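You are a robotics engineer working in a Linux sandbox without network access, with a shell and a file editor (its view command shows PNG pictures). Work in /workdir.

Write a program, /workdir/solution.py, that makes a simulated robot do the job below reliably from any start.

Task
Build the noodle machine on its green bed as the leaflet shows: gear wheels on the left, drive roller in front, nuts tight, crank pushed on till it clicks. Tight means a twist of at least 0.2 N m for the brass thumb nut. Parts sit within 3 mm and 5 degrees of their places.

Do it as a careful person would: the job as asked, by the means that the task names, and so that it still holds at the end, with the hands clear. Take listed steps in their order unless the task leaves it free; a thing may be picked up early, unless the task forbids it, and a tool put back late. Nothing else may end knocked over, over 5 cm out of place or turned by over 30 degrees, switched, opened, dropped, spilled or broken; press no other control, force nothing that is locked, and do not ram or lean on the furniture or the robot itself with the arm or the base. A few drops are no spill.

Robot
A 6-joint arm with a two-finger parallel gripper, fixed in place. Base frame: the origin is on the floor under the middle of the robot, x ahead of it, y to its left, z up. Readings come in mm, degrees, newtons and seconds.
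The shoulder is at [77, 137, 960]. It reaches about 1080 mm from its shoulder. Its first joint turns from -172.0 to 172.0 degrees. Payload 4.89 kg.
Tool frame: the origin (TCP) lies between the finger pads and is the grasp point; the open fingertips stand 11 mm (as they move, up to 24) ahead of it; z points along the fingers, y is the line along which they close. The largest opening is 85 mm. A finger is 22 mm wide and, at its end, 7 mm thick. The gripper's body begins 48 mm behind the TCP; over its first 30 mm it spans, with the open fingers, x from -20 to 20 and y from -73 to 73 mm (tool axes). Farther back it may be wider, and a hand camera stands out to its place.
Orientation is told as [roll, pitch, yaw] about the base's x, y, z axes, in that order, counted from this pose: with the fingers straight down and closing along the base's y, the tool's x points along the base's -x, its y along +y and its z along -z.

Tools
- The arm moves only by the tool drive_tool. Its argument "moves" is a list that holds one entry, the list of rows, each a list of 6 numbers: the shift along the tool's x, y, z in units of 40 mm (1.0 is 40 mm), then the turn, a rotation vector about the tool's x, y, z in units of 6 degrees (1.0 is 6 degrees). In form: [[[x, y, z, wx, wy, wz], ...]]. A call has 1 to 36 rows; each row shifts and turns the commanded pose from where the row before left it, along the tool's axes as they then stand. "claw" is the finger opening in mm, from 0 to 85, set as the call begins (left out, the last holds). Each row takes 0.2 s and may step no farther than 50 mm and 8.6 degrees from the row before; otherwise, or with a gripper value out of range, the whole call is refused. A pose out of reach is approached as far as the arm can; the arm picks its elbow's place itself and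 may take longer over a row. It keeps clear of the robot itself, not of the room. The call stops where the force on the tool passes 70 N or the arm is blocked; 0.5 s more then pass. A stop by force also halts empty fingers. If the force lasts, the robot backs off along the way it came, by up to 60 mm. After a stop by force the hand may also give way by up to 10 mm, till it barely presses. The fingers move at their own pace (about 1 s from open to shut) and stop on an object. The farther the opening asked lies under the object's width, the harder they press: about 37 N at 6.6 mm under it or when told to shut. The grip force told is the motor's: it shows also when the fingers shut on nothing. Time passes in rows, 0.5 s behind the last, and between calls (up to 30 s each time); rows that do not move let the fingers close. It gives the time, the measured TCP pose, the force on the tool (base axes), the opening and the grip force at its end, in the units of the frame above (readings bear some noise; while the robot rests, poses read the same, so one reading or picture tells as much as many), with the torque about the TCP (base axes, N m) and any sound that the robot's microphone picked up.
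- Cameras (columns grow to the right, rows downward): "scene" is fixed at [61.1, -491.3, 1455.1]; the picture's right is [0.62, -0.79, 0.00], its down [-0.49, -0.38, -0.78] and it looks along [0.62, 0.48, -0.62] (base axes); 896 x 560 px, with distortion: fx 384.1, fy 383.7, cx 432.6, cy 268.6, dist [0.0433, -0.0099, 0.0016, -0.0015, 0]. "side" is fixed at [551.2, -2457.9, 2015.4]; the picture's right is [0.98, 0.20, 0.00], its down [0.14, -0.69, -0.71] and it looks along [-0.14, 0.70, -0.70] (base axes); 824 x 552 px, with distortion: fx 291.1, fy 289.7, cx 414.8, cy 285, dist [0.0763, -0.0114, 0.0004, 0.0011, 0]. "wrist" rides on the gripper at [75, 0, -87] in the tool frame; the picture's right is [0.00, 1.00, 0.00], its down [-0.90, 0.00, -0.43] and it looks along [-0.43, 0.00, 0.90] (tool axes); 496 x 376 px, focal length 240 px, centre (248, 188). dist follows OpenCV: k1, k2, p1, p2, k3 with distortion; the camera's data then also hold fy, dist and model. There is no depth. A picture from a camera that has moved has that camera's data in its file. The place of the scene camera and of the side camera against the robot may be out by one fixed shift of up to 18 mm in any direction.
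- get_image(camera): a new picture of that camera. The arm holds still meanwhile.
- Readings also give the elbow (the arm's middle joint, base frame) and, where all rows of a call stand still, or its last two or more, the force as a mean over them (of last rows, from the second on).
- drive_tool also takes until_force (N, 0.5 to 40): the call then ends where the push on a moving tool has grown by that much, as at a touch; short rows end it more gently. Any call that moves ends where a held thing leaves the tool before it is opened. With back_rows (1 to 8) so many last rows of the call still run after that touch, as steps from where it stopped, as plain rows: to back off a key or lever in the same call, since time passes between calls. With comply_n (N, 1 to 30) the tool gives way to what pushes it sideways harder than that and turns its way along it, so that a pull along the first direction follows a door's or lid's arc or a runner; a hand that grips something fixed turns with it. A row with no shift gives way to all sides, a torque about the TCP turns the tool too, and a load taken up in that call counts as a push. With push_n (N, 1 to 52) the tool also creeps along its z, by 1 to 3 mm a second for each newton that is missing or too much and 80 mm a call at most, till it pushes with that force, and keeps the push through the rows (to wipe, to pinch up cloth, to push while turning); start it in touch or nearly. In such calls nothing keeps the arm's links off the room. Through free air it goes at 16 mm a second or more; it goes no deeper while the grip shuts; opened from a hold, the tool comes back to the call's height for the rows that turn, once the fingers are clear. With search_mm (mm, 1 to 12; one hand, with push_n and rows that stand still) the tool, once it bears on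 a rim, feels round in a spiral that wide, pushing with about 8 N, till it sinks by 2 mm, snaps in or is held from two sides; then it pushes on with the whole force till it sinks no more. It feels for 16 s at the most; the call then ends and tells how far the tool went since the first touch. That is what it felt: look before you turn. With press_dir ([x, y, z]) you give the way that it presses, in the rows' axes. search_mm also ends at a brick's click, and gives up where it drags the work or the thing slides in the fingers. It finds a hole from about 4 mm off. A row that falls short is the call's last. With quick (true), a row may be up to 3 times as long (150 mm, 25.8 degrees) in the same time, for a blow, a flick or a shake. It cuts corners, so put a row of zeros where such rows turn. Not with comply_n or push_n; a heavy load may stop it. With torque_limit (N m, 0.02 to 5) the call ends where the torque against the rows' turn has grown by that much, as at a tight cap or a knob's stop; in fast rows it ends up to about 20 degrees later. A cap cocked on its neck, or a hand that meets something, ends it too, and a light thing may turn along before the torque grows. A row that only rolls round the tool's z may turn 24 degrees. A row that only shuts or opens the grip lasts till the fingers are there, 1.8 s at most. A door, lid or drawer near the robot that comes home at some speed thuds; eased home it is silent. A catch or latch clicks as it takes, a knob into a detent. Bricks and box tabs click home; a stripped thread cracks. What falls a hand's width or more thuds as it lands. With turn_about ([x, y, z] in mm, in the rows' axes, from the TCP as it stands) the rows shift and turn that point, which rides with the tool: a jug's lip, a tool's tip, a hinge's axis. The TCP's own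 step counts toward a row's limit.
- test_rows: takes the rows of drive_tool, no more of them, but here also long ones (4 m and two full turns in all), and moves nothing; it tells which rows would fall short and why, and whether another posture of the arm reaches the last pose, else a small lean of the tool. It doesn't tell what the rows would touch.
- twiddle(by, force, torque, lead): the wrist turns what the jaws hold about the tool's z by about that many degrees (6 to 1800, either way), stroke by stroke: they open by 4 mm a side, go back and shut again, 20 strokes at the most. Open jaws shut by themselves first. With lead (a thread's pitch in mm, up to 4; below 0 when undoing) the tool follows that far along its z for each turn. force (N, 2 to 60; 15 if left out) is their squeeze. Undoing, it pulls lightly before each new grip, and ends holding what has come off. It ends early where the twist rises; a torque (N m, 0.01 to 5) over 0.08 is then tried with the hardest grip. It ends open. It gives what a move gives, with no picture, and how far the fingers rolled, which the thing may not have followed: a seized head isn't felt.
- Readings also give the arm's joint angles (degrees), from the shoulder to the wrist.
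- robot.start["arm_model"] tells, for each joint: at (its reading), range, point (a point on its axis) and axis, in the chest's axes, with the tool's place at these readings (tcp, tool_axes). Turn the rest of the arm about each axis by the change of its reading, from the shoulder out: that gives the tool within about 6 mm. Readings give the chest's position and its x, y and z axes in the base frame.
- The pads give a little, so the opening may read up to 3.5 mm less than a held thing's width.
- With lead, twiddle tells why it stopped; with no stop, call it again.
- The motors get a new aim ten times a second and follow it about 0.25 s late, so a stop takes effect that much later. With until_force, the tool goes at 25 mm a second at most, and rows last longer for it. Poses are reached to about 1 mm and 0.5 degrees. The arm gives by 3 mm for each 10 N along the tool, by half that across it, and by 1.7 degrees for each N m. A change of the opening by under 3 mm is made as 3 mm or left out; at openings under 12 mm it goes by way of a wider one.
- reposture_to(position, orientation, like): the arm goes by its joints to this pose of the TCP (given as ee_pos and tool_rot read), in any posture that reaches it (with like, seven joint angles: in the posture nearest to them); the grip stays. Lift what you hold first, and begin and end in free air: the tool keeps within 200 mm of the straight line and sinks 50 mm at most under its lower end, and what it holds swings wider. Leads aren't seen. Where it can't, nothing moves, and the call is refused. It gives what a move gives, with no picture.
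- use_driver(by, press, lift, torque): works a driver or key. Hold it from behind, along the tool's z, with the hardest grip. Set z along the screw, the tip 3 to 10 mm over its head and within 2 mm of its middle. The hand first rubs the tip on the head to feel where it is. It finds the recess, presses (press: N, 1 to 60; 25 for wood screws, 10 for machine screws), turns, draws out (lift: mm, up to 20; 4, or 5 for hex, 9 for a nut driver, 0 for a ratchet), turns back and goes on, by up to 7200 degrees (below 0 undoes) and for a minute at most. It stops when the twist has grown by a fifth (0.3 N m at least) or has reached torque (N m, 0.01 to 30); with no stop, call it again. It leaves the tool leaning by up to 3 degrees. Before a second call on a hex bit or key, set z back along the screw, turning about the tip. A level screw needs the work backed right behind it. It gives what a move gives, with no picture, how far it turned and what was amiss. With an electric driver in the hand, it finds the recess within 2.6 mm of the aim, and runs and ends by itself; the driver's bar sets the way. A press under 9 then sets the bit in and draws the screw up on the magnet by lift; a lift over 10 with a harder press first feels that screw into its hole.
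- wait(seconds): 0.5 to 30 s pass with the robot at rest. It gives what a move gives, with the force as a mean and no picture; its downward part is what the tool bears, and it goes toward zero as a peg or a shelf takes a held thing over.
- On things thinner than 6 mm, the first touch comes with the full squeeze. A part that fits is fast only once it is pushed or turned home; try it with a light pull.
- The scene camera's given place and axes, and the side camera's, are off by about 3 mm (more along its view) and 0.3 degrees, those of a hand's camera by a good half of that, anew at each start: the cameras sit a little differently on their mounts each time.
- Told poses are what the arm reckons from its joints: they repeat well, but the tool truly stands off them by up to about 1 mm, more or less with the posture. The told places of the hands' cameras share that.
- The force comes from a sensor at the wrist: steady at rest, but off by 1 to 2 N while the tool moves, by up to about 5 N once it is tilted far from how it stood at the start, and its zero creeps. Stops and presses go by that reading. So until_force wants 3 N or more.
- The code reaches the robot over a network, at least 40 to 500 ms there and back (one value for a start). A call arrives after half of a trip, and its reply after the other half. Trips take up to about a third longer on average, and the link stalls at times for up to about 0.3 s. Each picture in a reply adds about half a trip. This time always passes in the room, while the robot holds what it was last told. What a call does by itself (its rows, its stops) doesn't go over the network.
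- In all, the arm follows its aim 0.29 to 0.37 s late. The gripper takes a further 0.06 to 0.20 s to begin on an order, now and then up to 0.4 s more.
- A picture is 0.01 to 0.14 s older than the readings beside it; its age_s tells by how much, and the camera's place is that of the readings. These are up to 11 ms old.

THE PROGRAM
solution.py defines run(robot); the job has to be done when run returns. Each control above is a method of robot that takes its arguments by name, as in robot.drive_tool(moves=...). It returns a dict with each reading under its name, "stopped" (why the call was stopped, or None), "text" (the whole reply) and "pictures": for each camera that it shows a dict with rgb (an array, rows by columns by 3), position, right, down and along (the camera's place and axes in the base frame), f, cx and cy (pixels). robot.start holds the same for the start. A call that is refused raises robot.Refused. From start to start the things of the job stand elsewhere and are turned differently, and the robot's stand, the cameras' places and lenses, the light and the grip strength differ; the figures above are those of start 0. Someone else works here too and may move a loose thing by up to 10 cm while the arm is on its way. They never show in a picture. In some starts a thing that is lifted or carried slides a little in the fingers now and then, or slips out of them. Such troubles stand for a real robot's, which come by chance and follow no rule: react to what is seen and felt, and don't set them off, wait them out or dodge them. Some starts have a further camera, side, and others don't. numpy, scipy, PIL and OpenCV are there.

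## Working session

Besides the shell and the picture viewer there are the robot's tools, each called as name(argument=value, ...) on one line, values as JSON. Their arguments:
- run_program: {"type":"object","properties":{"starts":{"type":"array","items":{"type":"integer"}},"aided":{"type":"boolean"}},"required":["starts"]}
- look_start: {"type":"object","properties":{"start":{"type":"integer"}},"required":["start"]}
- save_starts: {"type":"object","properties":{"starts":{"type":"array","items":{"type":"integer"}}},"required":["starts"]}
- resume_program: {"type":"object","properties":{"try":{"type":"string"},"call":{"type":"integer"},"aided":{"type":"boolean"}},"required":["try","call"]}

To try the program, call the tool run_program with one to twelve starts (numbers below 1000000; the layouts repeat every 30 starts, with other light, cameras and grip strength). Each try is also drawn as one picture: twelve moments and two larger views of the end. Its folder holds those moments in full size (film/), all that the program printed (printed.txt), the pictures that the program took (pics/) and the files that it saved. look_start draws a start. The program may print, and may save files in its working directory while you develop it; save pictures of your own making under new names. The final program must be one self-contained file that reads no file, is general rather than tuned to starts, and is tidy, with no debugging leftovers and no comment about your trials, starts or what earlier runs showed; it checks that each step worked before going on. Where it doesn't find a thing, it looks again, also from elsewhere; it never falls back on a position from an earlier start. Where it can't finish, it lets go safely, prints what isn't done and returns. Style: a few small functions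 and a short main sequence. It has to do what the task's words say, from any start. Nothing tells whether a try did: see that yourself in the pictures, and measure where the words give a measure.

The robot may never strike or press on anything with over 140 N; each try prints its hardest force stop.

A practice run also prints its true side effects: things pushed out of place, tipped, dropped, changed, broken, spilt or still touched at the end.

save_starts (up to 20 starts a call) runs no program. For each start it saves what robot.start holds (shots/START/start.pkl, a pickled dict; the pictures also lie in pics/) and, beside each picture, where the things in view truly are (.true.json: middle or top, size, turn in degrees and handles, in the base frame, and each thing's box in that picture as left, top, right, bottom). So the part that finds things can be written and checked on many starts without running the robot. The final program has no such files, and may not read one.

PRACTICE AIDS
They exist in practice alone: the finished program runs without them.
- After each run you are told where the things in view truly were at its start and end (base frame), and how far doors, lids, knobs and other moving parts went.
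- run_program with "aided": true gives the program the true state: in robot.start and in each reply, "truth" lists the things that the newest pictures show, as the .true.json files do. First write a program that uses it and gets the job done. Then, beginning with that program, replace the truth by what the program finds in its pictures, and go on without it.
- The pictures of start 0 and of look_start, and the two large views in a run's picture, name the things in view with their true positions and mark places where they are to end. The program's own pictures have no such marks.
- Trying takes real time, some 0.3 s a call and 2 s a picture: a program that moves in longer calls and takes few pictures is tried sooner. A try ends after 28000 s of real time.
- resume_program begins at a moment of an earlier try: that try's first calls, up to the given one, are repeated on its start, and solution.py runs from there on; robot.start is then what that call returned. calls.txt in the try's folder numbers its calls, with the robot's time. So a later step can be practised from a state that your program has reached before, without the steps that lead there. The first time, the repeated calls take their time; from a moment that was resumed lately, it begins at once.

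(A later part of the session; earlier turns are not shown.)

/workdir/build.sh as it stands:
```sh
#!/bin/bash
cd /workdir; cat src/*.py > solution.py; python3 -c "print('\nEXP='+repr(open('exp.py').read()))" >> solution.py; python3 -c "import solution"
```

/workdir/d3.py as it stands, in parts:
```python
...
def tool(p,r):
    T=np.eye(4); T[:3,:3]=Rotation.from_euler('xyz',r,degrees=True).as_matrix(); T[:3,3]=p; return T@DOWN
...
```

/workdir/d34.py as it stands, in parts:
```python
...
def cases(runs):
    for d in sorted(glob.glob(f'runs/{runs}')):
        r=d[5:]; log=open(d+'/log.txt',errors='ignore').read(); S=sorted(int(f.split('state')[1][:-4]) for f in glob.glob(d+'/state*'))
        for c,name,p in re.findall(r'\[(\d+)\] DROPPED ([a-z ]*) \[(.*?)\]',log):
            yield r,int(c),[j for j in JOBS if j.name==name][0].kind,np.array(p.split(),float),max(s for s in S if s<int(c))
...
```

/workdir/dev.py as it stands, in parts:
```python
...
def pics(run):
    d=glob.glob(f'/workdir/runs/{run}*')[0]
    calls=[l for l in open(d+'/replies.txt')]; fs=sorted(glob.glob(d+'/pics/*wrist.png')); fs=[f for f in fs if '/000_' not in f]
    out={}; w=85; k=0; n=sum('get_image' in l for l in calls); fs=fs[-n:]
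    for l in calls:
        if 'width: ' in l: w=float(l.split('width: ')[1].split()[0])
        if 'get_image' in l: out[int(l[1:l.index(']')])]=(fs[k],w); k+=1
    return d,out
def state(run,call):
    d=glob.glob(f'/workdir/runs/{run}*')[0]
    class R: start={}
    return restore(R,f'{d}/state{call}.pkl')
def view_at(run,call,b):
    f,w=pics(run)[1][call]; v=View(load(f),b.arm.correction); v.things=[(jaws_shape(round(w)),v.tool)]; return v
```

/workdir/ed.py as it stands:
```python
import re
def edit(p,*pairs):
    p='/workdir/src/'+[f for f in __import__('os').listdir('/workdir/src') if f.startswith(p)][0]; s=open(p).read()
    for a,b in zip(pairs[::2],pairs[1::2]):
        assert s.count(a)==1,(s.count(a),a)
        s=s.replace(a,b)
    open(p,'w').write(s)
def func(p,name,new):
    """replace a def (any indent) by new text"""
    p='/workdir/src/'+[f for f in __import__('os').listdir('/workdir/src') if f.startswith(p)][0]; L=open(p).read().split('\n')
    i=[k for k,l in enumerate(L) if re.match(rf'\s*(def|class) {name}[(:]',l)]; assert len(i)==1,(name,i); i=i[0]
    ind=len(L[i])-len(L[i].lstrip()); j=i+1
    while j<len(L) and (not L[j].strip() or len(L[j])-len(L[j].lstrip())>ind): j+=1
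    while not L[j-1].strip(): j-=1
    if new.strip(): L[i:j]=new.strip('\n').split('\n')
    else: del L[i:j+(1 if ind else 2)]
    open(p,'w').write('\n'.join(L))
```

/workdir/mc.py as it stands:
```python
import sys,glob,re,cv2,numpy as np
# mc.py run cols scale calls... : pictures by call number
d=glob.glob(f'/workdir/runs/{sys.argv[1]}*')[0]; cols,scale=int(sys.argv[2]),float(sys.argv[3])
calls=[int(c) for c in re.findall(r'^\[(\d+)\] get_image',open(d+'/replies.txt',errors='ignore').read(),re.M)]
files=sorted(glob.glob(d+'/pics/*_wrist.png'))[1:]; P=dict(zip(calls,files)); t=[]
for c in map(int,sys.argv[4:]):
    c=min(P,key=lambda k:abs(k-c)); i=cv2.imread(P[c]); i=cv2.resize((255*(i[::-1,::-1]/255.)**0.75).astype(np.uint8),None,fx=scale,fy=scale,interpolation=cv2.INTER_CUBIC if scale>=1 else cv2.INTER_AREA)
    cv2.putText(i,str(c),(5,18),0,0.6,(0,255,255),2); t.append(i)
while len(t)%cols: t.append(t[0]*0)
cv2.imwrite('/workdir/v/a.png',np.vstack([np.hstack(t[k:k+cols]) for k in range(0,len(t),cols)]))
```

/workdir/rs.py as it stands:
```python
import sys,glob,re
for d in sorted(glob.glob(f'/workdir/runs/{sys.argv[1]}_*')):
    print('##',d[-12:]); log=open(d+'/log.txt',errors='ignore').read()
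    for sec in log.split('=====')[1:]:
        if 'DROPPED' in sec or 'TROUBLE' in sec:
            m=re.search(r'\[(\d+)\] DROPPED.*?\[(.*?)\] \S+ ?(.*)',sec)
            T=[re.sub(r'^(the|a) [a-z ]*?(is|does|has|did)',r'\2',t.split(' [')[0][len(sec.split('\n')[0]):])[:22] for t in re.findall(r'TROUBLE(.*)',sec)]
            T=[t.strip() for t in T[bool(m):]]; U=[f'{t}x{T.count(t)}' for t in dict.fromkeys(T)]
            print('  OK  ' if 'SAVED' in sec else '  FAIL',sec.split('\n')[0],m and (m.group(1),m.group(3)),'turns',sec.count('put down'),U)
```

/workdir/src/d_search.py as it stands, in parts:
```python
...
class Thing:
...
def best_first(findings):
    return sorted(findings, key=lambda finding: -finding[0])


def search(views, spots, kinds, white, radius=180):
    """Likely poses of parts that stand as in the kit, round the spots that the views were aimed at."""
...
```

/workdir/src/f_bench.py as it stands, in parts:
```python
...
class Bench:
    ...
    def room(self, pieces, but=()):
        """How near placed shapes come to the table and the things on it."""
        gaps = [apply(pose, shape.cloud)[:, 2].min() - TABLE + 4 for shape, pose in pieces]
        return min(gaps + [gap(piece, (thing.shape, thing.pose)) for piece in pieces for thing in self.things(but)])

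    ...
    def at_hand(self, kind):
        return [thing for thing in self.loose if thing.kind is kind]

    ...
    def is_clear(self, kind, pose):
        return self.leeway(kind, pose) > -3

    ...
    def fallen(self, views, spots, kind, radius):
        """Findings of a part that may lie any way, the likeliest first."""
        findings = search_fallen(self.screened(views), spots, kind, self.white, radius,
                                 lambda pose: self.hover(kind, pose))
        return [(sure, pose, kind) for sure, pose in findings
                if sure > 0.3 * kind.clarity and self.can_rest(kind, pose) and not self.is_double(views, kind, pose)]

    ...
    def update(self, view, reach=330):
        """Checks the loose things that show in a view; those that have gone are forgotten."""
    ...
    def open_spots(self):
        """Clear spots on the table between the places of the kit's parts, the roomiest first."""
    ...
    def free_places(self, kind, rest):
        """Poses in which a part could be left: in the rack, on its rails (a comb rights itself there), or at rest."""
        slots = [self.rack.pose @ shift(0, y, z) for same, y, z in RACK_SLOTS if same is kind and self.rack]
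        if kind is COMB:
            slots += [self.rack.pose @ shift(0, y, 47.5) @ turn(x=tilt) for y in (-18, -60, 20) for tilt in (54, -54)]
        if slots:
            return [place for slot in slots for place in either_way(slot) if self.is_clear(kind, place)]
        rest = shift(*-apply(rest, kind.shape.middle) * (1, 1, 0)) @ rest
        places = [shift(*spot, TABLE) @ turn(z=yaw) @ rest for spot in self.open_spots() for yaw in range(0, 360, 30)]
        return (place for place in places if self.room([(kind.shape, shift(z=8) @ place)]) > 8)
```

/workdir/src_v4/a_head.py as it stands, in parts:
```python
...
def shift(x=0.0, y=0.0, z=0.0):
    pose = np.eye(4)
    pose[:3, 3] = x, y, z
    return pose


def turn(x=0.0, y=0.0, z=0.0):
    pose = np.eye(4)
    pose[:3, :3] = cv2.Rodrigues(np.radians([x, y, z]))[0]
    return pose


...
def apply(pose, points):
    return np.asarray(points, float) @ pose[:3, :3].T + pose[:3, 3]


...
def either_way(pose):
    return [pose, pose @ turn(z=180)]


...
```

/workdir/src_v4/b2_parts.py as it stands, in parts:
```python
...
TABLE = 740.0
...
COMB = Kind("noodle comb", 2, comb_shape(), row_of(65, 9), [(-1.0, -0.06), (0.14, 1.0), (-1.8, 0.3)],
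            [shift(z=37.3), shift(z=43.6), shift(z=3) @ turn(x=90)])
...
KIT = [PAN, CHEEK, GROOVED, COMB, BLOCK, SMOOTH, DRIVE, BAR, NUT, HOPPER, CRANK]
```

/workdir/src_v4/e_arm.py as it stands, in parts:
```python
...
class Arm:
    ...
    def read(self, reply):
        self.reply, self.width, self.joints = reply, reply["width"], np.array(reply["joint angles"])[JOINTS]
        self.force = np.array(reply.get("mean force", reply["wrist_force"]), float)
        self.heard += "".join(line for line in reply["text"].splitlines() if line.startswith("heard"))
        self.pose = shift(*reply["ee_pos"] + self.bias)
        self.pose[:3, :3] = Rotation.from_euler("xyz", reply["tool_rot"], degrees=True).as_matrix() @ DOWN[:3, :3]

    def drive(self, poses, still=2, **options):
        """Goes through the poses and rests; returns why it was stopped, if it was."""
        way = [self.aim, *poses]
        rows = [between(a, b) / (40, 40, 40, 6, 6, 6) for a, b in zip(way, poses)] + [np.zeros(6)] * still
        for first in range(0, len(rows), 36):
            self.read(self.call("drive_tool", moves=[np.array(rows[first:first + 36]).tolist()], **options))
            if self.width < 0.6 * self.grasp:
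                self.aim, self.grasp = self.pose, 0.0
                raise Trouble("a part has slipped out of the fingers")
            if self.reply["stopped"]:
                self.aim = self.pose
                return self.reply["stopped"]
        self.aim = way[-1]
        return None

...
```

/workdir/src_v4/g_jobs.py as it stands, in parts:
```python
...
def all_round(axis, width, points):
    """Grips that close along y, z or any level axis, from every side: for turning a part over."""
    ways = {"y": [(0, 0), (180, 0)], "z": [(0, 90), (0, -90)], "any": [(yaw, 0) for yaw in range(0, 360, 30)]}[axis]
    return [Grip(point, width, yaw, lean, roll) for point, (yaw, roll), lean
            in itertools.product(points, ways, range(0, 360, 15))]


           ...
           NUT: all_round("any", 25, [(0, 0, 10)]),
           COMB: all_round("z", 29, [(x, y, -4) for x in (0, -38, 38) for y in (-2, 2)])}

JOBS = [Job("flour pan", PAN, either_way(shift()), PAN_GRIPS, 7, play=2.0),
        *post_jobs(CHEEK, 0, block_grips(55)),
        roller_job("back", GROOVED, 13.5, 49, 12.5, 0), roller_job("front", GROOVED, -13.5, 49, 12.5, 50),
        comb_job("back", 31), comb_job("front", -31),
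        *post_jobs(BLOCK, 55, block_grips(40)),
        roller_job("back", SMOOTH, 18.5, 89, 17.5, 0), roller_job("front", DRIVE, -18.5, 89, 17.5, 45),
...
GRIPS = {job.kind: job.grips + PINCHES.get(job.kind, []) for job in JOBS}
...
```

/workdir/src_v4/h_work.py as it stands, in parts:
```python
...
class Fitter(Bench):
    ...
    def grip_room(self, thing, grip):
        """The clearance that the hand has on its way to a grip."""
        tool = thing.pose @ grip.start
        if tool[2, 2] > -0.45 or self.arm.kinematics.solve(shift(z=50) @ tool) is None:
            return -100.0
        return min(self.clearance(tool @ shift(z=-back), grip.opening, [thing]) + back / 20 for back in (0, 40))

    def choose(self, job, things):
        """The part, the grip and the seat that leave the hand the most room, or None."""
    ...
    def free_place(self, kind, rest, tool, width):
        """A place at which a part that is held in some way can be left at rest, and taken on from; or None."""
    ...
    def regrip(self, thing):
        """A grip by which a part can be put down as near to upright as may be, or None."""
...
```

View /workdir/v/a.png

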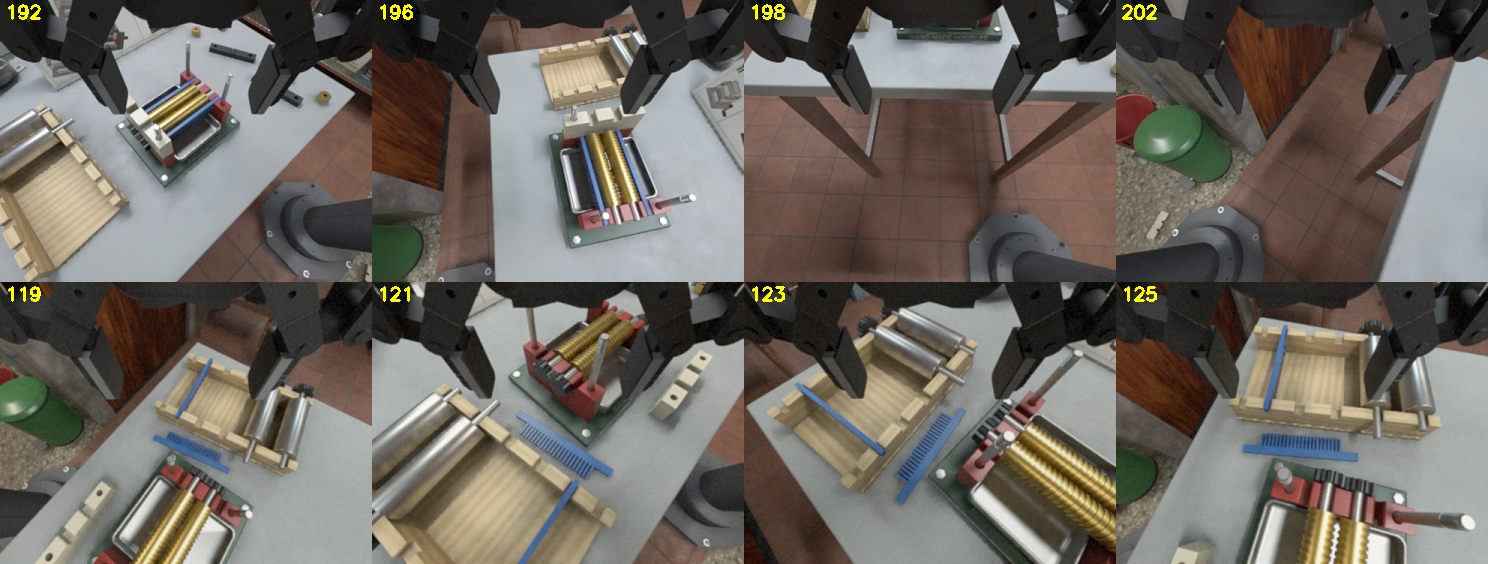

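```bash
cd /workdir && cat > /tmp/e.py <<'E'
from ed import *
edit('e_','''            if self.width < 0.6 * self.grasp:''','''            if self.grasp and (self.width < 0.6 * self.grasp or self.reply["gripper_force"] < 3):''')
edit('g_','''           COMB: all_round("z", 29, [(x, y, -4) for x in (0, -38, 38) for y in (-2, 2)])}''',
'''           COMB: (all_round("z", 29, itertools.product((0, -38, 38), (-2, 2), [-4]))
                  + all_round("z", 10.5, itertools.product((-68, 68), (-2, 2), [5.2])))}''')
edit('f_','''        if slots:
            return [place for slot in slots for place in either_way(slot) if self.is_clear(kind, place)]
        rest = shift(*-apply(rest, kind.shape.middle) * (1, 1, 0)) @ rest
        places = [shift(*spot, TABLE) @ turn(z=yaw) @ rest for spot in self.open_spots() for yaw in range(0, 360, 30)]
        return (place for place in places if self.room([(kind.shape, shift(z=8) @ place)]) > 8)
''','''        yield from (place for slot in slots for place in either_way(slot) if self.is_clear(kind, place))
        if apply(rest, kind.shape.cloud)[:, 2].min() < 3:
            rest = shift(*-apply(rest, kind.shape.middle) * (1, 1, 0)) @ rest
            for spot, yaw in itertools.product(self.open_spots(), range(0, 360, 30)):
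                place = shift(*spot, TABLE) @ turn(z=yaw) @ rest
                if self.room([(kind.shape, shift(z=8) @ place)]) > 8:
                    yield place
''')
E
PYTHONPATH=. python3 /tmp/e.py; sed -n 33,50p dev.py | cut -c1-200; cat > d45.py <<'E'
from d34 import *
print([(k.name,[round(float(apply(r,k.shape.cloud)[:,2].min()),1) for r in k.rests]) for k in KIT])
for r,c in (('030_start90',113),('029_start78',213)):
    _,c,kind,p,s=[x for x in cases(r) if x[1]==c][0]
    b=state(r,s); d,P=pics(r); log=open(d+'/log.txt',errors='ignore').read()
    name=re.search(rf'\[{c}\] DROPPED ([a-z ]*) \[',log).group(1)
    job=[j for j in JOBS if j.name==name][0]; b.loose.remove(b.choose(job,b.at_hand(kind))[0])
    b.spots=[(a.pose[:2,3]+e.pose[:2,3])/2 for a,e in itertools.combinations_with_replacement(state(r,min(int(f.split('state')[1][:-4]) for f in glob.glob(d+'/state*'))).loose,2)]
    ks=[k for k in sorted(P) if k>c and not re.search(rf'\[{k}\] inspect',log)][:3]; views=[view_at(r,k,b) for k in ks]
    for v in views: b.update(v,450)
    t=Thing(kind,b.fallen(views,[p]*3,kind,200)[0][1]); t.pose[2,3]=TABLE+3; b.loose.append(t); t0=time.time()
    R=best_first((b.grip_room(t,g),g) for g in GRIPS[kind]); print(r,[(round(float(x),1),g.width,round(g.tool[0,3])) for x,g in R[:6]])
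    g=b.regrip(t); print(g and (g.width,g.tool[:3,3]),round(time.time()-t0))
    if g:
        b.loose.remove(t); print([ (q:=b.free_place(kind,w,g.tool,g.width+8)) is not None and q[:3,3].round() for w in kind.ways])
E
python3 d45.py
```

```text
def state(run,call):
    d=glob.glob(f'/workdir/runs/{run}*')[0]
    class R: start={}
    return restore(R,f'{d}/state{call}.pkl')
def view_at(run,call,b):
    f,w=pics(run)[1][call]; v=View(load(f),b.arm.correction); v.things=[(jaws_shape(round(w)),v.tool)]; return v
[('flour pan', [0.0]), ('side cheek', [0.0, 0.2, 0.2, 0.0]), ('grooved roller', [26.0, -0.5]), ('noodle comb', [18.8, 25.1, 0.0]), ('bearing block', [0.0, 0.2, 0.2, 0.0]), ('short smooth roller', [21.0, -0.5]), ('long drive roller', [21.0, -0.5]), ('top bar', [0.0, 0.2, 0.2]), ('brass thumb nut', [0.0, -0.2, 0.0]), ('dough hopper', [0.0, 0.0, 0.2]), ('crank', [0.2, 0.2])]
030_start90 [(5.0, 10.5, -74), (3.8, 10.5, -68), (3.8, 10.5, -68), (3.8, 10.5, -74), (3.4, 10.5, -80), (3.4, 10.5, -80)]
(10.5, array([-68.  ,  25.94,   5.2 ])) 7
[False, False, False, False, array([ 718., -318.,  743.]), False]
029_start78 [(4.8, 10.5, 74), (4.8, 10.5, 74), (2.4, 10.5, 74), (2.4, 10.5, 74), (1.7, 10.5, 68), (1.7, 10.5, 68)]
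(10.5, array([74.2 , 25.13,  5.2 ])) 7
[False, False, False, False, array([ 727., -302.,  743.]), False]
```

```bash
cd /workdir && ./build.sh
```

```text
(no output)
```

run_program(starts=[90,91,97,98,99,100])

```text
start 90: the program ran to its end; ended at 2357 s after 639 calls; force stops 0; side effects: none; picture: runs/031_start90/film.png
truly, at the start (base frame, mm): flour pan middle [771.0, -282.0, 751.0], turned -43.0 degrees; side cheek middle [430.0, -232.0, 768.0], turned 109.0 degrees; bearing block middle [530.0, -99.0, 760.0], turned 47.0 degrees; top bar middle [547.0, -263.0, 752.0], turned 30.0 degrees; side cheek middle [665.0, -341.0, 768.0], turned -53.0 degrees; bearing block middle [641.0, -412.0, 760.0], turned -47.0 degrees; top bar middle [570.0, -403.0, 752.0], turned -42.0 degrees; noodle comb middle [714.0, 117.0, 773.0], turned -128.0 degrees; noodle comb middle [740.0, 97.0, 773.0], turned -128.0 degrees; grooved roller middle [773.0, 77.0, 780.0], turned -38.0 degrees; grooved roller middle [809.0, 49.0, 780.0], turned -38.0 degrees; long drive roller middle [843.0, 12.0, 780.0], turned -38.0 degrees; short smooth roller middle [891.0, -13.0, 780.0], turned -38.0 degrees; dough hopper middle [1065.0, -174.0, 760.0], turned 104.0 degrees; brass thumb nut middle [379.0, -301.0, 748.0], turned -157.0 degrees; brass thumb nut middle [479.0, -341.0, 748.0], turned -160.0 degrees
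truly, at the end (base frame, mm): flour pan middle [662.0, -139.0, 765.0], turned 45.0 degrees; side cheek middle [707.0, -91.0, 781.0], turned 135.0 degrees; bearing block middle [615.0, -185.0, 829.0], turned -44.0 degrees; top bar middle [614.0, -185.0, 861.0], turned -45.0 degrees; side cheek middle [614.0, -184.0, 781.0], turned -45.0 degrees; bearing block middle [707.0, -91.0, 829.0], turned -45.0 degrees; top bar middle [708.0, -90.0, 861.0], turned -45.0 degrees; noodle comb middle [683.0, -159.0, 793.0], turned -135.0 degrees; noodle comb middle [639.0, -116.0, 793.0], turned -135.0 degrees; grooved roller middle [674.0, -144.0, 803.0], turned -45.0 degrees; grooved roller middle [655.0, -125.0, 803.0], turned -45.0 degrees; long drive roller middle [645.0, -129.0, 843.0], turned -44.0 degrees; short smooth roller middle [678.0, -148.0, 843.0], turned -44.0 degrees; dough hopper middle [1065.0, -174.0, 760.0], turned 104.0 degrees; brass thumb nut middle [647.0, -217.0, 871.0], turned 132.0 degrees; brass thumb nut middle [740.0, -124.0, 871.0], turned 137.0 degrees
exec(EXP,dict(globals(),robot=robot,fresh=fresh))
    ~~~~^^^^^^^^^^^^^^^^^^^^^^^^^^^^^^^^^^^^^^^^^^^^^
  File "<string>", line 21, in <module>
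  File "solution.py", line 1665, in complete
    self.recover(job)
    ~~~~~~~~~~~~^^^^^
  File "<string>", line 3, in recover
RuntimeError: too many calls

real 3975

start 91: the program ran to its end; ended at 3211 s after 784 calls; force stops 0; side effects: none; picture: runs/031_start91/film.png
truly, at the start (base frame, mm): flour pan middle [634.0, 356.0, 751.0], turned 11.0 degrees; side cheek middle [299.0, 366.0, 768.0], turned -85.0 degrees; bearing block middle [318.0, 86.0, 760.0], turned 78.0 degrees; top bar middle [359.0, 337.0, 752.0], turned 97.0 degrees; side cheek middle [639.0, 222.0, 768.0], turned -4.0 degrees; bearing block middle [616.0, 110.0, 760.0], turned -38.0 degrees; top bar middle [449.0, 133.0, 752.0], turned -110.0 degrees; noodle comb middle [352.0, 548.0, 773.0], turned -91.0 degrees; noodle comb middle [384.0, 547.0, 773.0], turned -91.0 degrees; grooved roller middle [424.0, 551.0, 780.0], turned -1.0 degrees; grooved roller middle [469.0, 549.0, 780.0], turned -1.0 degrees; long drive roller middle [518.0, 540.0, 780.0], turned -1.0 degrees; short smooth roller middle [572.0, 547.0, 780.0], turned -1.0 degrees; dough hopper middle [792.0, 581.0, 760.0], turned 56.0 degrees; brass thumb nut middle [370.0, -14.0, 748.0], turned -104.0 degrees; brass thumb nut middle [508.0, 47.0, 748.0], turned -95.0 degrees
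truly, at the end (base frame, mm): flour pan middle [466.0, 320.0, 765.0], turned 90.0 degrees; side cheek middle [465.0, 385.0, 781.0], turned 180.0 degrees; bearing block middle [465.0, 253.0, 829.0], turned 0.0 degrees; top bar middle [465.0, 385.0, 861.0], turned 0.0 degrees; side cheek middle [464.0, 253.0, 781.0], turned 0.0 degrees; bearing block middle [465.0, 385.0, 829.0], turned 0.0 degrees; top bar middle [465.0, 253.0, 861.0], turned 0.0 degrees; noodle comb middle [495.0, 321.0, 793.0], turned -90.0 degrees; noodle comb middle [433.0, 320.0, 793.0], turned -90.0 degrees; grooved roller middle [478.0, 324.0, 803.0], turned 0.0 degrees; grooved roller middle [451.0, 325.0, 803.0], turned 0.0 degrees; long drive roller middle [447.0, 316.0, 843.0], turned 0.0 degrees; short smooth roller middle [484.0, 323.0, 843.0], turned 0.0 degrees; dough hopper middle [792.0, 581.0, 760.0], turned 56.0 degrees; brass thumb nut middle [419.0, 254.0, 871.0], turned -139.0 degrees; brass thumb nut middle [511.0, 386.0, 871.0], turned -114.0 degrees
exec(EXP,dict(globals(),robot=robot,fresh=fresh))
    ~~~~^^^^^^^^^^^^^^^^^^^^^^^^^^^^^^^^^^^^^^^^^^^^^
  File "<string>", line 21, in <module>
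  File "solution.py", line 1665, in complete
    self.recover(job)
    ~~~~~~~~~~~~^^^^^
  File "<string>", line 3, in recover
RuntimeError: too many calls

real 5097

start 97: the program ran to its end; ended at 1215 s after 297 calls; force stops 0; side effects: none; picture: runs/031_start97/film.png
truly, at the start (base frame, mm): flour pan middle [737.0, -167.0, 751.0], turned -53.0 degrees; side cheek middle [425.0, -121.0, 768.0], turned 138.0 degrees; bearing block middle [467.0, 13.0, 760.0], turned -146.0 degrees; top bar middle [407.0, -181.0, 752.0], turned -41.0 degrees; side cheek middle [657.0, -250.0, 768.0], turned -56.0 degrees; bearing block middle [550.0, -238.0, 760.0], turned -37.0 degrees; top bar middle [537.0, -295.0, 752.0], turned -49.0 degrees; noodle comb middle [740.0, 242.0, 773.0], turned -147.0 degrees; noodle comb middle [758.0, 215.0, 773.0], turned -147.0 degrees; grooved roller middle [783.0, 185.0, 780.0], turned -57.0 degrees; grooved roller middle [807.0, 147.0, 780.0], turned -57.0 degrees; long drive roller middle [828.0, 101.0, 780.0], turned -57.0 degrees; short smooth roller middle [864.0, 61.0, 780.0], turned -57.0 degrees; dough hopper middle [944.0, 6.0, 760.0], turned -133.0 degrees; brass thumb nut middle [355.0, -201.0, 748.0], turned -127.0 degrees; brass thumb nut middle [377.0, -252.0, 748.0], turned -151.0 degrees
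truly, at the end (base frame, mm): flour pan middle [626.0, -32.0, 765.0], turned 45.0 degrees; side cheek middle [672.0, 15.0, 782.0], turned 135.0 degrees; bearing block middle [467.0, 13.0, 760.0], turned -146.0 degrees; top bar middle [407.0, -181.0, 752.0], turned -41.0 degrees; side cheek middle [579.0, -78.0, 782.0], turned -45.0 degrees; bearing block middle [550.0, -238.0, 760.0], turned -37.0 degrees; top bar middle [537.0, -295.0, 752.0], turned -49.0 degrees; noodle comb middle [647.0, -53.0, 793.0], turned -135.0 degrees; noodle comb middle [663.0, 152.0, 765.0], turned -178.0 degrees; grooved roller middle [638.0, -38.0, 803.0], turned -45.0 degrees; grooved roller middle [619.0, -19.0, 803.0], turned -45.0 degrees; long drive roller middle [832.0, 104.0, 780.0], turned -60.0 degrees; short smooth roller middle [866.0, 63.0, 780.0], turned -60.0 degrees; dough hopper middle [944.0, 6.0, 760.0], turned -133.0 degrees; brass thumb nut middle [355.0, -201.0, 748.0], turned -127.0 degrees; brass thumb nut middle [377.0, -252.0, 748.0], turned -151.0 degrees
GAVE UP front noodle comb there is no free grip on the noodle comb
real 1975

start 98: the program ran to its end; ended at 2680 s after 683 calls; force stops 0; side effects: none; picture: runs/031_start98/film.png
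truly, at the start (base frame, mm): flour pan middle [627.0, 220.0, 751.0], turned -175.0 degrees; side cheek middle [349.0, 79.0, 768.0], turned -1.0 degrees; bearing block middle [405.0, 31.0, 760.0], turned -3.0 degrees; top bar middle [412.0, -32.0, 752.0], turned -172.0 degrees; side cheek middle [549.0, 61.0, 768.0], turned -4.0 degrees; bearing block middle [558.0, -27.0, 760.0], turned 2.0 degrees; top bar middle [677.0, 18.0, 752.0], turned -97.0 degrees; noodle comb middle [412.0, 479.0, 773.0], turned -105.0 degrees; noodle comb middle [443.0, 471.0, 773.0], turned -105.0 degrees; grooved roller middle [482.0, 465.0, 780.0], turned -15.0 degrees; grooved roller middle [526.0, 453.0, 780.0], turned -15.0 degrees; long drive roller middle [572.0, 432.0, 780.0], turned -15.0 degrees; short smooth roller middle [625.0, 427.0, 780.0], turned -15.0 degrees; dough hopper middle [770.0, 477.0, 760.0], turned 71.0 degrees; brass thumb nut middle [393.0, -91.0, 748.0], turned -96.0 degrees; brass thumb nut middle [441.0, -83.0, 748.0], turned -74.0 degrees
truly, at the end (base frame, mm): flour pan middle [465.0, 220.0, 765.0], turned -90.0 degrees; side cheek middle [465.0, 286.0, 781.0], turned 0.0 degrees; bearing block middle [465.0, 286.0, 829.0], turned 0.0 degrees; top bar middle [465.0, 153.0, 861.0], turned 0.0 degrees; side cheek middle [464.0, 154.0, 781.0], turned 0.0 degrees; bearing block middle [465.0, 154.0, 829.0], turned 180.0 degrees; top bar middle [466.0, 286.0, 861.0], turned 0.0 degrees; noodle comb middle [496.0, 219.0, 793.0], turned -90.0 degrees; noodle comb middle [433.0, 221.0, 793.0], turned -90.0 degrees; grooved roller middle [451.0, 224.0, 803.0], turned 0.0 degrees; grooved roller middle [478.0, 225.0, 803.0], turned 0.0 degrees; long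 drive roller middle [446.0, 217.0, 843.0], turned 180.0 degrees; short smooth roller middle [484.0, 225.0, 843.0], turned 0.0 degrees; dough hopper middle [465.0, 220.0, 883.0], turned 90.0 degrees; brass thumb nut middle [419.0, 154.0, 871.0], turned -119.0 degrees; brass thumb nut middle [511.0, 286.0, 871.0], turned -92.0 degrees
ALL DONE
real 4372

start 99: the program ran to its end; ended at 2176 s after 575 calls; force stops 0; side effects: none; picture: runs/031_start99/film.png
truly, at the start (base frame, mm): flour pan middle [828.0, -203.0, 751.0], turned -47.0 degrees; side cheek middle [548.0, -81.0, 768.0], turned -134.0 degrees; bearing block middle [548.0, -217.0, 760.0], turned -38.0 degrees; top bar middle [474.0, -208.0, 752.0], turned -48.0 degrees; side cheek middle [694.0, -262.0, 768.0], turned 146.0 degrees; bearing block middle [658.0, -337.0, 760.0], turned -37.0 degrees; top bar middle [611.0, -367.0, 752.0], turned -53.0 degrees; noodle comb middle [770.0, 110.0, 773.0], turned -128.0 degrees; noodle comb middle [796.0, 90.0, 773.0], turned -128.0 degrees; grooved roller middle [829.0, 70.0, 780.0], turned -38.0 degrees; grooved roller middle [865.0, 42.0, 780.0], turned -38.0 degrees; long drive roller middle [899.0, 4.0, 780.0], turned -38.0 degrees; short smooth roller middle [946.0, -22.0, 780.0], turned -38.0 degrees; dough hopper middle [1064.0, -101.0, 760.0], turned -130.0 degrees; brass thumb nut middle [423.0, -278.0, 748.0], turned 29.0 degrees; brass thumb nut middle [483.0, -286.0, 748.0], turned -125.0 degrees
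truly, at the end (base frame, mm): flour pan middle [695.0, -103.0, 765.0], turned 45.0 degrees; side cheek middle [649.0, -149.0, 781.0], turned 135.0 degrees; bearing block middle [744.0, -56.0, 829.0], turned -45.0 degrees; top bar middle [650.0, -149.0, 861.0], turned -45.0 degrees; side cheek middle [744.0, -56.0, 781.0], turned 135.0 degrees; bearing block middle [650.0, -149.0, 829.0], turned -45.0 degrees; top bar middle [744.0, -55.0, 861.0], turned -45.0 degrees; noodle comb middle [718.0, -125.0, 793.0], turned -135.0 degrees; noodle comb middle [674.0, -81.0, 793.0], turned -135.0 degrees; grooved roller middle [709.0, -109.0, 803.0], turned 135.0 degrees; grooved roller middle [691.0, -90.0, 803.0], turned -46.0 degrees; long drive roller middle [681.0, -92.0, 843.0], turned -45.0 degrees; short smooth roller middle [713.0, -112.0, 843.0], turned -45.0 degrees; dough hopper middle [1064.0, -101.0, 760.0], turned -130.0 degrees; brass thumb nut middle [617.0, -117.0, 871.0], turned -47.0 degrees; brass thumb nut middle [682.0, -182.0, 871.0], turned 72.0 degrees
exec(EXP,dict(globals(),robot=robot,fresh=fresh))
    ~~~~^^^^^^^^^^^^^^^^^^^^^^^^^^^^^^^^^^^^^^^^^^^^^
  File "<string>", line 21, in <module>
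  File "solution.py", line 1665, in complete
    self.recover(job)
    ~~~~~~~~~~~~^^^^^
  File "<string>", line 3, in recover
RuntimeError: too many calls

real 3523

start 100: the program ran to its end; ended at 1818 s after 446 calls; force stops 0; side effects: none; picture: runs/031_start100/film.png
truly, at the start (base frame, mm): flour pan middle [690.0, -264.0, 751.0], turned -44.0 degrees; side cheek middle [325.0, -191.0, 768.0], turned -128.0 degrees; bearing block middle [392.0, -286.0, 760.0], turned -53.0 degrees; top bar middle [358.0, -341.0, 752.0], turned -51.0 degrees; side cheek middle [434.0, -251.0, 768.0], turned -53.0 degrees; bearing block middle [521.0, -375.0, 760.0], turned 17.0 degrees; top bar middle [462.0, -442.0, 752.0], turned -46.0 degrees; noodle comb middle [629.0, 32.0, 773.0], turned -116.0 degrees; noodle comb middle [658.0, 18.0, 773.0], turned -116.0 degrees; grooved roller middle [696.0, 5.0, 780.0], turned -26.0 degrees; grooved roller middle [736.0, -14.0, 780.0], turned -26.0 degrees; long drive roller middle [777.0, -44.0, 780.0], turned -26.0 degrees; short smooth roller middle [829.0, -59.0, 780.0], turned -26.0 degrees; dough hopper middle [896.0, -191.0, 760.0], turned -133.0 degrees; brass thumb nut middle [247.0, -285.0, 748.0], turned -136.0 degrees; brass thumb nut middle [283.0, -357.0, 748.0], turned -55.0 degrees
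truly, at the end (base frame, mm): flour pan middle [555.0, -174.0, 765.0], turned 45.0 degrees; side cheek middle [602.0, -127.0, 782.0], turned -46.0 degrees; bearing block middle [602.0, -127.0, 829.0], turned -45.0 degrees; top bar middle [358.0, -341.0, 752.0], turned -51.0 degrees; side cheek middle [508.0, -219.0, 782.0], turned -45.0 degrees; bearing block middle [508.0, -219.0, 829.0], turned 134.0 degrees; top bar middle [462.0, -442.0, 752.0], turned -46.0 degrees; noodle comb middle [577.0, -195.0, 793.0], turned -135.0 degrees; noodle comb middle [533.0, -152.0, 793.0], turned -136.0 degrees; grooved roller middle [568.0, -180.0, 803.0], turned -46.0 degrees; grooved roller middle [549.0, -161.0, 803.0], turned -46.0 degrees; long drive roller middle [779.0, -40.0, 780.0], turned -28.0 degrees; short smooth roller middle [626.0, -70.0, 758.0], turned -129.0 degrees; dough hopper middle [896.0, -191.0, 760.0], turned -133.0 degrees; brass thumb nut middle [247.0, -285.0, 748.0], turned -136.0 degrees; brass thumb nut middle [283.0, -357.0, 748.0], turned -55.0 degrees
exec(EXP,dict(globals(),robot=robot,fresh=fresh))
    ~~~~^^^^^^^^^^^^^^^^^^^^^^^^^^^^^^^^^^^^^^^^^^^^^
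  File "<string>", line 21, in <module>
  File "solution.py", line 1665, in complete
    self.recover(job)
    ~~~~~~~~~~~~^^^^^
  File "<string>", line 3, in recover
RuntimeError: too many calls

real 3370
```

```bash
cd /workdir; python3 rs.py 031; for s in 90 91 99; do echo "# $s"; sed -n '/DROPPED.*nut/,$p' runs/031_start$s/log.txt | grep -a 'DROPPED\|closer\|found\|turn over\|put down' | sed 's/brass thumb //' | cut -c1-110 | head -11; done
```

```text
## 031_start100
  OK    left bearing block None turns 0 ['a part has slipped oux1']
  FAIL  back short smooth roller ('247', 'on bed') turns 0 ['a short smooth rollerx5']
## /031_start90
  OK    back short smooth roller ('192', 'on bed') turns 0 []
  OK    left top bar ('253', 'on bed') turns 0 []
  OK    front right thumb nut ('344', '') turns 0 []
  FAIL  front left thumb nut None turns 1 ['a brass thumb nut isx2', 'there is no free viewx3', 'there is no free gripx1']
## /031_start91
  OK    right bearing block None turns 0 ['a part has slipped oux1']
  OK    front long drive roller ('237', '') turns 0 []
  OK    left top bar ('274', '') turns 0 ['a part has slipped oux1', 'the fingers did not cx1']
  OK    back right thumb nut ('519', 'on bed') turns 0 []
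  FAIL  front left thumb nut None turns 0 ['there is no free gripx2', 'the brass thumb nut ix2', 'there is no free viewx1', 'the fingers did not cx3']
## /031_start97
  OK    front grooved roller ('99', 'on bed') turns 0 []
  FAIL  front noodle comb ('155', '') turns 0 ['the fingers did not cx1', 'there is no free gripx10']
## /031_start98
  OK    back grooved roller ('100', 'on bed') turns 0 []
  OK    back noodle comb None turns 0 ['there is no free gripx1']
  OK    front noodle comb None turns 0 ['a part has slipped oux1']
  OK    left bearing block None turns 0 ['a part has slipped oux1']
  OK    right bearing block None turns 1 ['a part has slipped oux1']
  OK    left top bar ('360', '') turns 0 ['a part has slipped oux1']
  OK    right top bar None turns 0 ['a part has slipped oux1']
  OK    front left thumb nut ('558', '') turns 1 []
  OK    crank None turns 0 ['a part has slipped oux1']
## /031_start99
  OK    flour pan None turns 0 ['a part has slipped oux1']
  OK    back grooved roller ('76', 'on bed') turns 0 []
  OK    back right thumb nut None turns 0 ['the fingers did not cx1']
  FAIL  front left thumb nut ('403', '') turns 0 ['a brass thumb nut isx2', 'there is no free gripx2', 'the brass thumb nut ix1', 'the fingers did not cx1']
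# 90
[344] DROPPED front right thumb nut [ 461.06 -291.56  805.89] 0.0 
[350] closer nut 0.42 [ 534.88 -405.36  748.01] [ 0. -0. -1.]
[370] closer nut 0.44 [1043.33 -110.64  747.97] [-0. -0.  1.]
[376] closer nut 0.35 [765.74 155.96 794.49] [-0.18  0.94 -0.28]
[382] found nut 0.35 [791.59 148.36 794.32] -35.02 [-0.18  0.96 -0.19]
[382] found nut 0.36 [799.19 142.58 794.09] -41.84 [ 0.32  0.93 -0.19]
[382] found nut 0.36 [798.2  144.73 788.93] -37.1 [-0.01  0.98 -0.19]
[382] found nut 0.37 [799.15 142.56 794.3 ] -39.78 [ 0.16  0.97 -0.19]
[382] found nut 0.36 [796.06 145.85 790.98] -32.99 [-0.35  0.92 -0.19]
[455] closer nut 0.34 [ 601.08 -196.57  831.11] [-0.33  0.93  0.18]
[461] closer nut 0.31 [ 794.87 -407.19  810.51] [-0.    0.96 -0.28]
# 91
[519] DROPPED back right thumb nut [513.86 226.99 889.21] 0.0 on bed
[529] closer nut 0.36 [514.46 227.4  763.71] [-0.18  0.97  0.18]
[550] closer nut 0.38 [750.99 526.68 748.09] [-0.  0.  1.]
[556] closer nut 0.37 [357.28 482.78 798.17] [ 0.18  0.98 -0.08]
[562] found nut 0.49 [397.82 468.72 781.51] 178.3 [-0.02  0.99  0.16]
[594] turn over nut [397.82 468.72 781.51] [-0.02  0.99  0.16] None
[600] closer nut 0.38 [399.34 480.56 785.88] [-0.18  0.98  0.05]
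[606] found nut 0.44 [437.45 472.44 787.88] -176.67 [0.32 0.92 0.24]
[606] found nut 0.44 [437.39 472.45 787.81] 178.6 [-0.01  0.97  0.24]
[606] found nut 0.46 [437.63 472.23 788.74] 173.52 [-0.34  0.91  0.24]
[606] found nut 0.46 [437.69 472.22 788.71] 176.08 [-0.18  0.95  0.24]
# 99
[403] DROPPED front left thumb nut [ 605.02 -265.7   816.77] 0.0 
[409] closer nut 0.54 [ 675.12 -261.53  747.92] [0. 0. 1.]
[415] found nut 0.34 [ 674.76 -260.72  740.11] 0.0 [-0.  0.  1.]
[415] found nut 0.35 [ 678.44 -249.65  749.82] -18.01 [0.18 0.97 0.18]
[415] found nut 0.34 [ 679.03 -250.26  747.74] -16.71 [0.34 0.91 0.21]
[415] found nut 0.35 [ 679.3  -250.07  749.45] -21.29 [0.01 0.98 0.17]
[415] found nut 0.35 [ 679.02 -250.25  747.8 ] -25.58 [-0.33  0.92  0.21]
[415] closer nut 0.38 [ 578.11 -402.8   770.32] [0.01 0.95 0.31]
[421] found nut 0.47 [ 587.25 -410.43  772.2 ] -134.4 [ 0.03  0.96 -0.28]
[421] found nut 0.34 [ 602.16 -424.89  770.01] -44.17 [-0.34  0.94  0.01]
[421] found nut 0.37 [ 601.31 -424.07  769.91] -44.03 [0.17 0.98 0.  ]
```

```bash
cd /workdir && python3 - <<'E'
import glob,re
for d in sorted(glob.glob('runs/031_*')):
    log=open(d+'/log.txt',errors='ignore').read(); R={int(l[1:l.index(']')]):l for l in open(d+'/replies.txt',errors='ignore')}
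    D=set(re.findall(r'\[(\d+)\] DROPPED',log))
    for c,n in re.findall(r'\[(\d+)\] TROUBLE (.*?) a part has slipped',log):
        if c in D: continue
        l=R[int(c)]; print(d[9:],c,n,re.search(r'ee_pos: \[.*?\]',l).group(0),re.search(r'width: \S+ \| gripper_force: \S+',l).group(0),l.split(']]')[-1].strip()[:70])
E
python3 mc.py 031_start99 4 0.75 409 411 413 415 && cp v/a.png v/b.png && python3 mc.py 031_start90 4 0.75 350 352 354 356 && cp v/a.png v/c.png && python3 mc.py 031_start91 4 0.75 529 531 533 535 && python3 -c "
import cv2,numpy as np
cv2.imwrite('v/a.png',np.vstack([cv2.imread('v/'+x+'.png') for x in 'bca']))"
```

```text
start100 156 left bearing block ee_pos: [554.0, -272.1, 932.4] width: 0.0 | gripper_force: 27.9 | heard: thud | stopped in row 9: the held thing left the tool; the co
start91 178 right bearing block ee_pos: [374.0, 149.2, 850.1] width: 0.0 | gripper_force: 32.0 | stopped in row 9: the held thing left the tool; the commanded pose i
start91 292 left top bar ee_pos: [358.2, 337.8, 794.1] width: 0.0 | gripper_force: 30.2 | stopped in row 5: the held thing left the tool; the commanded pose i
start98 188 front noodle comb ee_pos: [440.6, 398.9, 866.7] width: 0.0 | gripper_force: 28.2 | stopped in row 5: the held thing left the tool; the commanded pose i
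start98 223 left bearing block ee_pos: [533.5, 54.3, 858.3] width: 0.0 | gripper_force: 26.5 | stopped in row 5: the held thing left the tool; the commanded pose i
start98 261 right bearing block ee_pos: [543.5, -41.2, 845.7] width: 6.8 | gripper_force: 1.6 | stopped in row 5: the held thing left the tool; the commanded pose i
start98 379 left top bar ee_pos: [677.2, 18.8, 781.0] width: 8.0 | gripper_force: 32.3 | stopped in row 5: the held thing left the tool; the commanded pose i
start98 412 right top bar ee_pos: [428.1, 63.8, 795.0] width: 0.0 | gripper_force: 26.5 | stopped in row 5: the held thing left the tool; the commanded pose i
start98 654 crank ee_pos: [564.1, -17.3, 849.2] width: 0.0 | gripper_force: 26.8 | stopped in row 10: the held thing left the tool; the commanded pose 
start99 32 flour pan ee_pos: [648.8, -54.1, 809.0] width: 0.0 | gripper_force: 30.0 | stopped in row 27: the held thing left the tool; the commanded pose 
```

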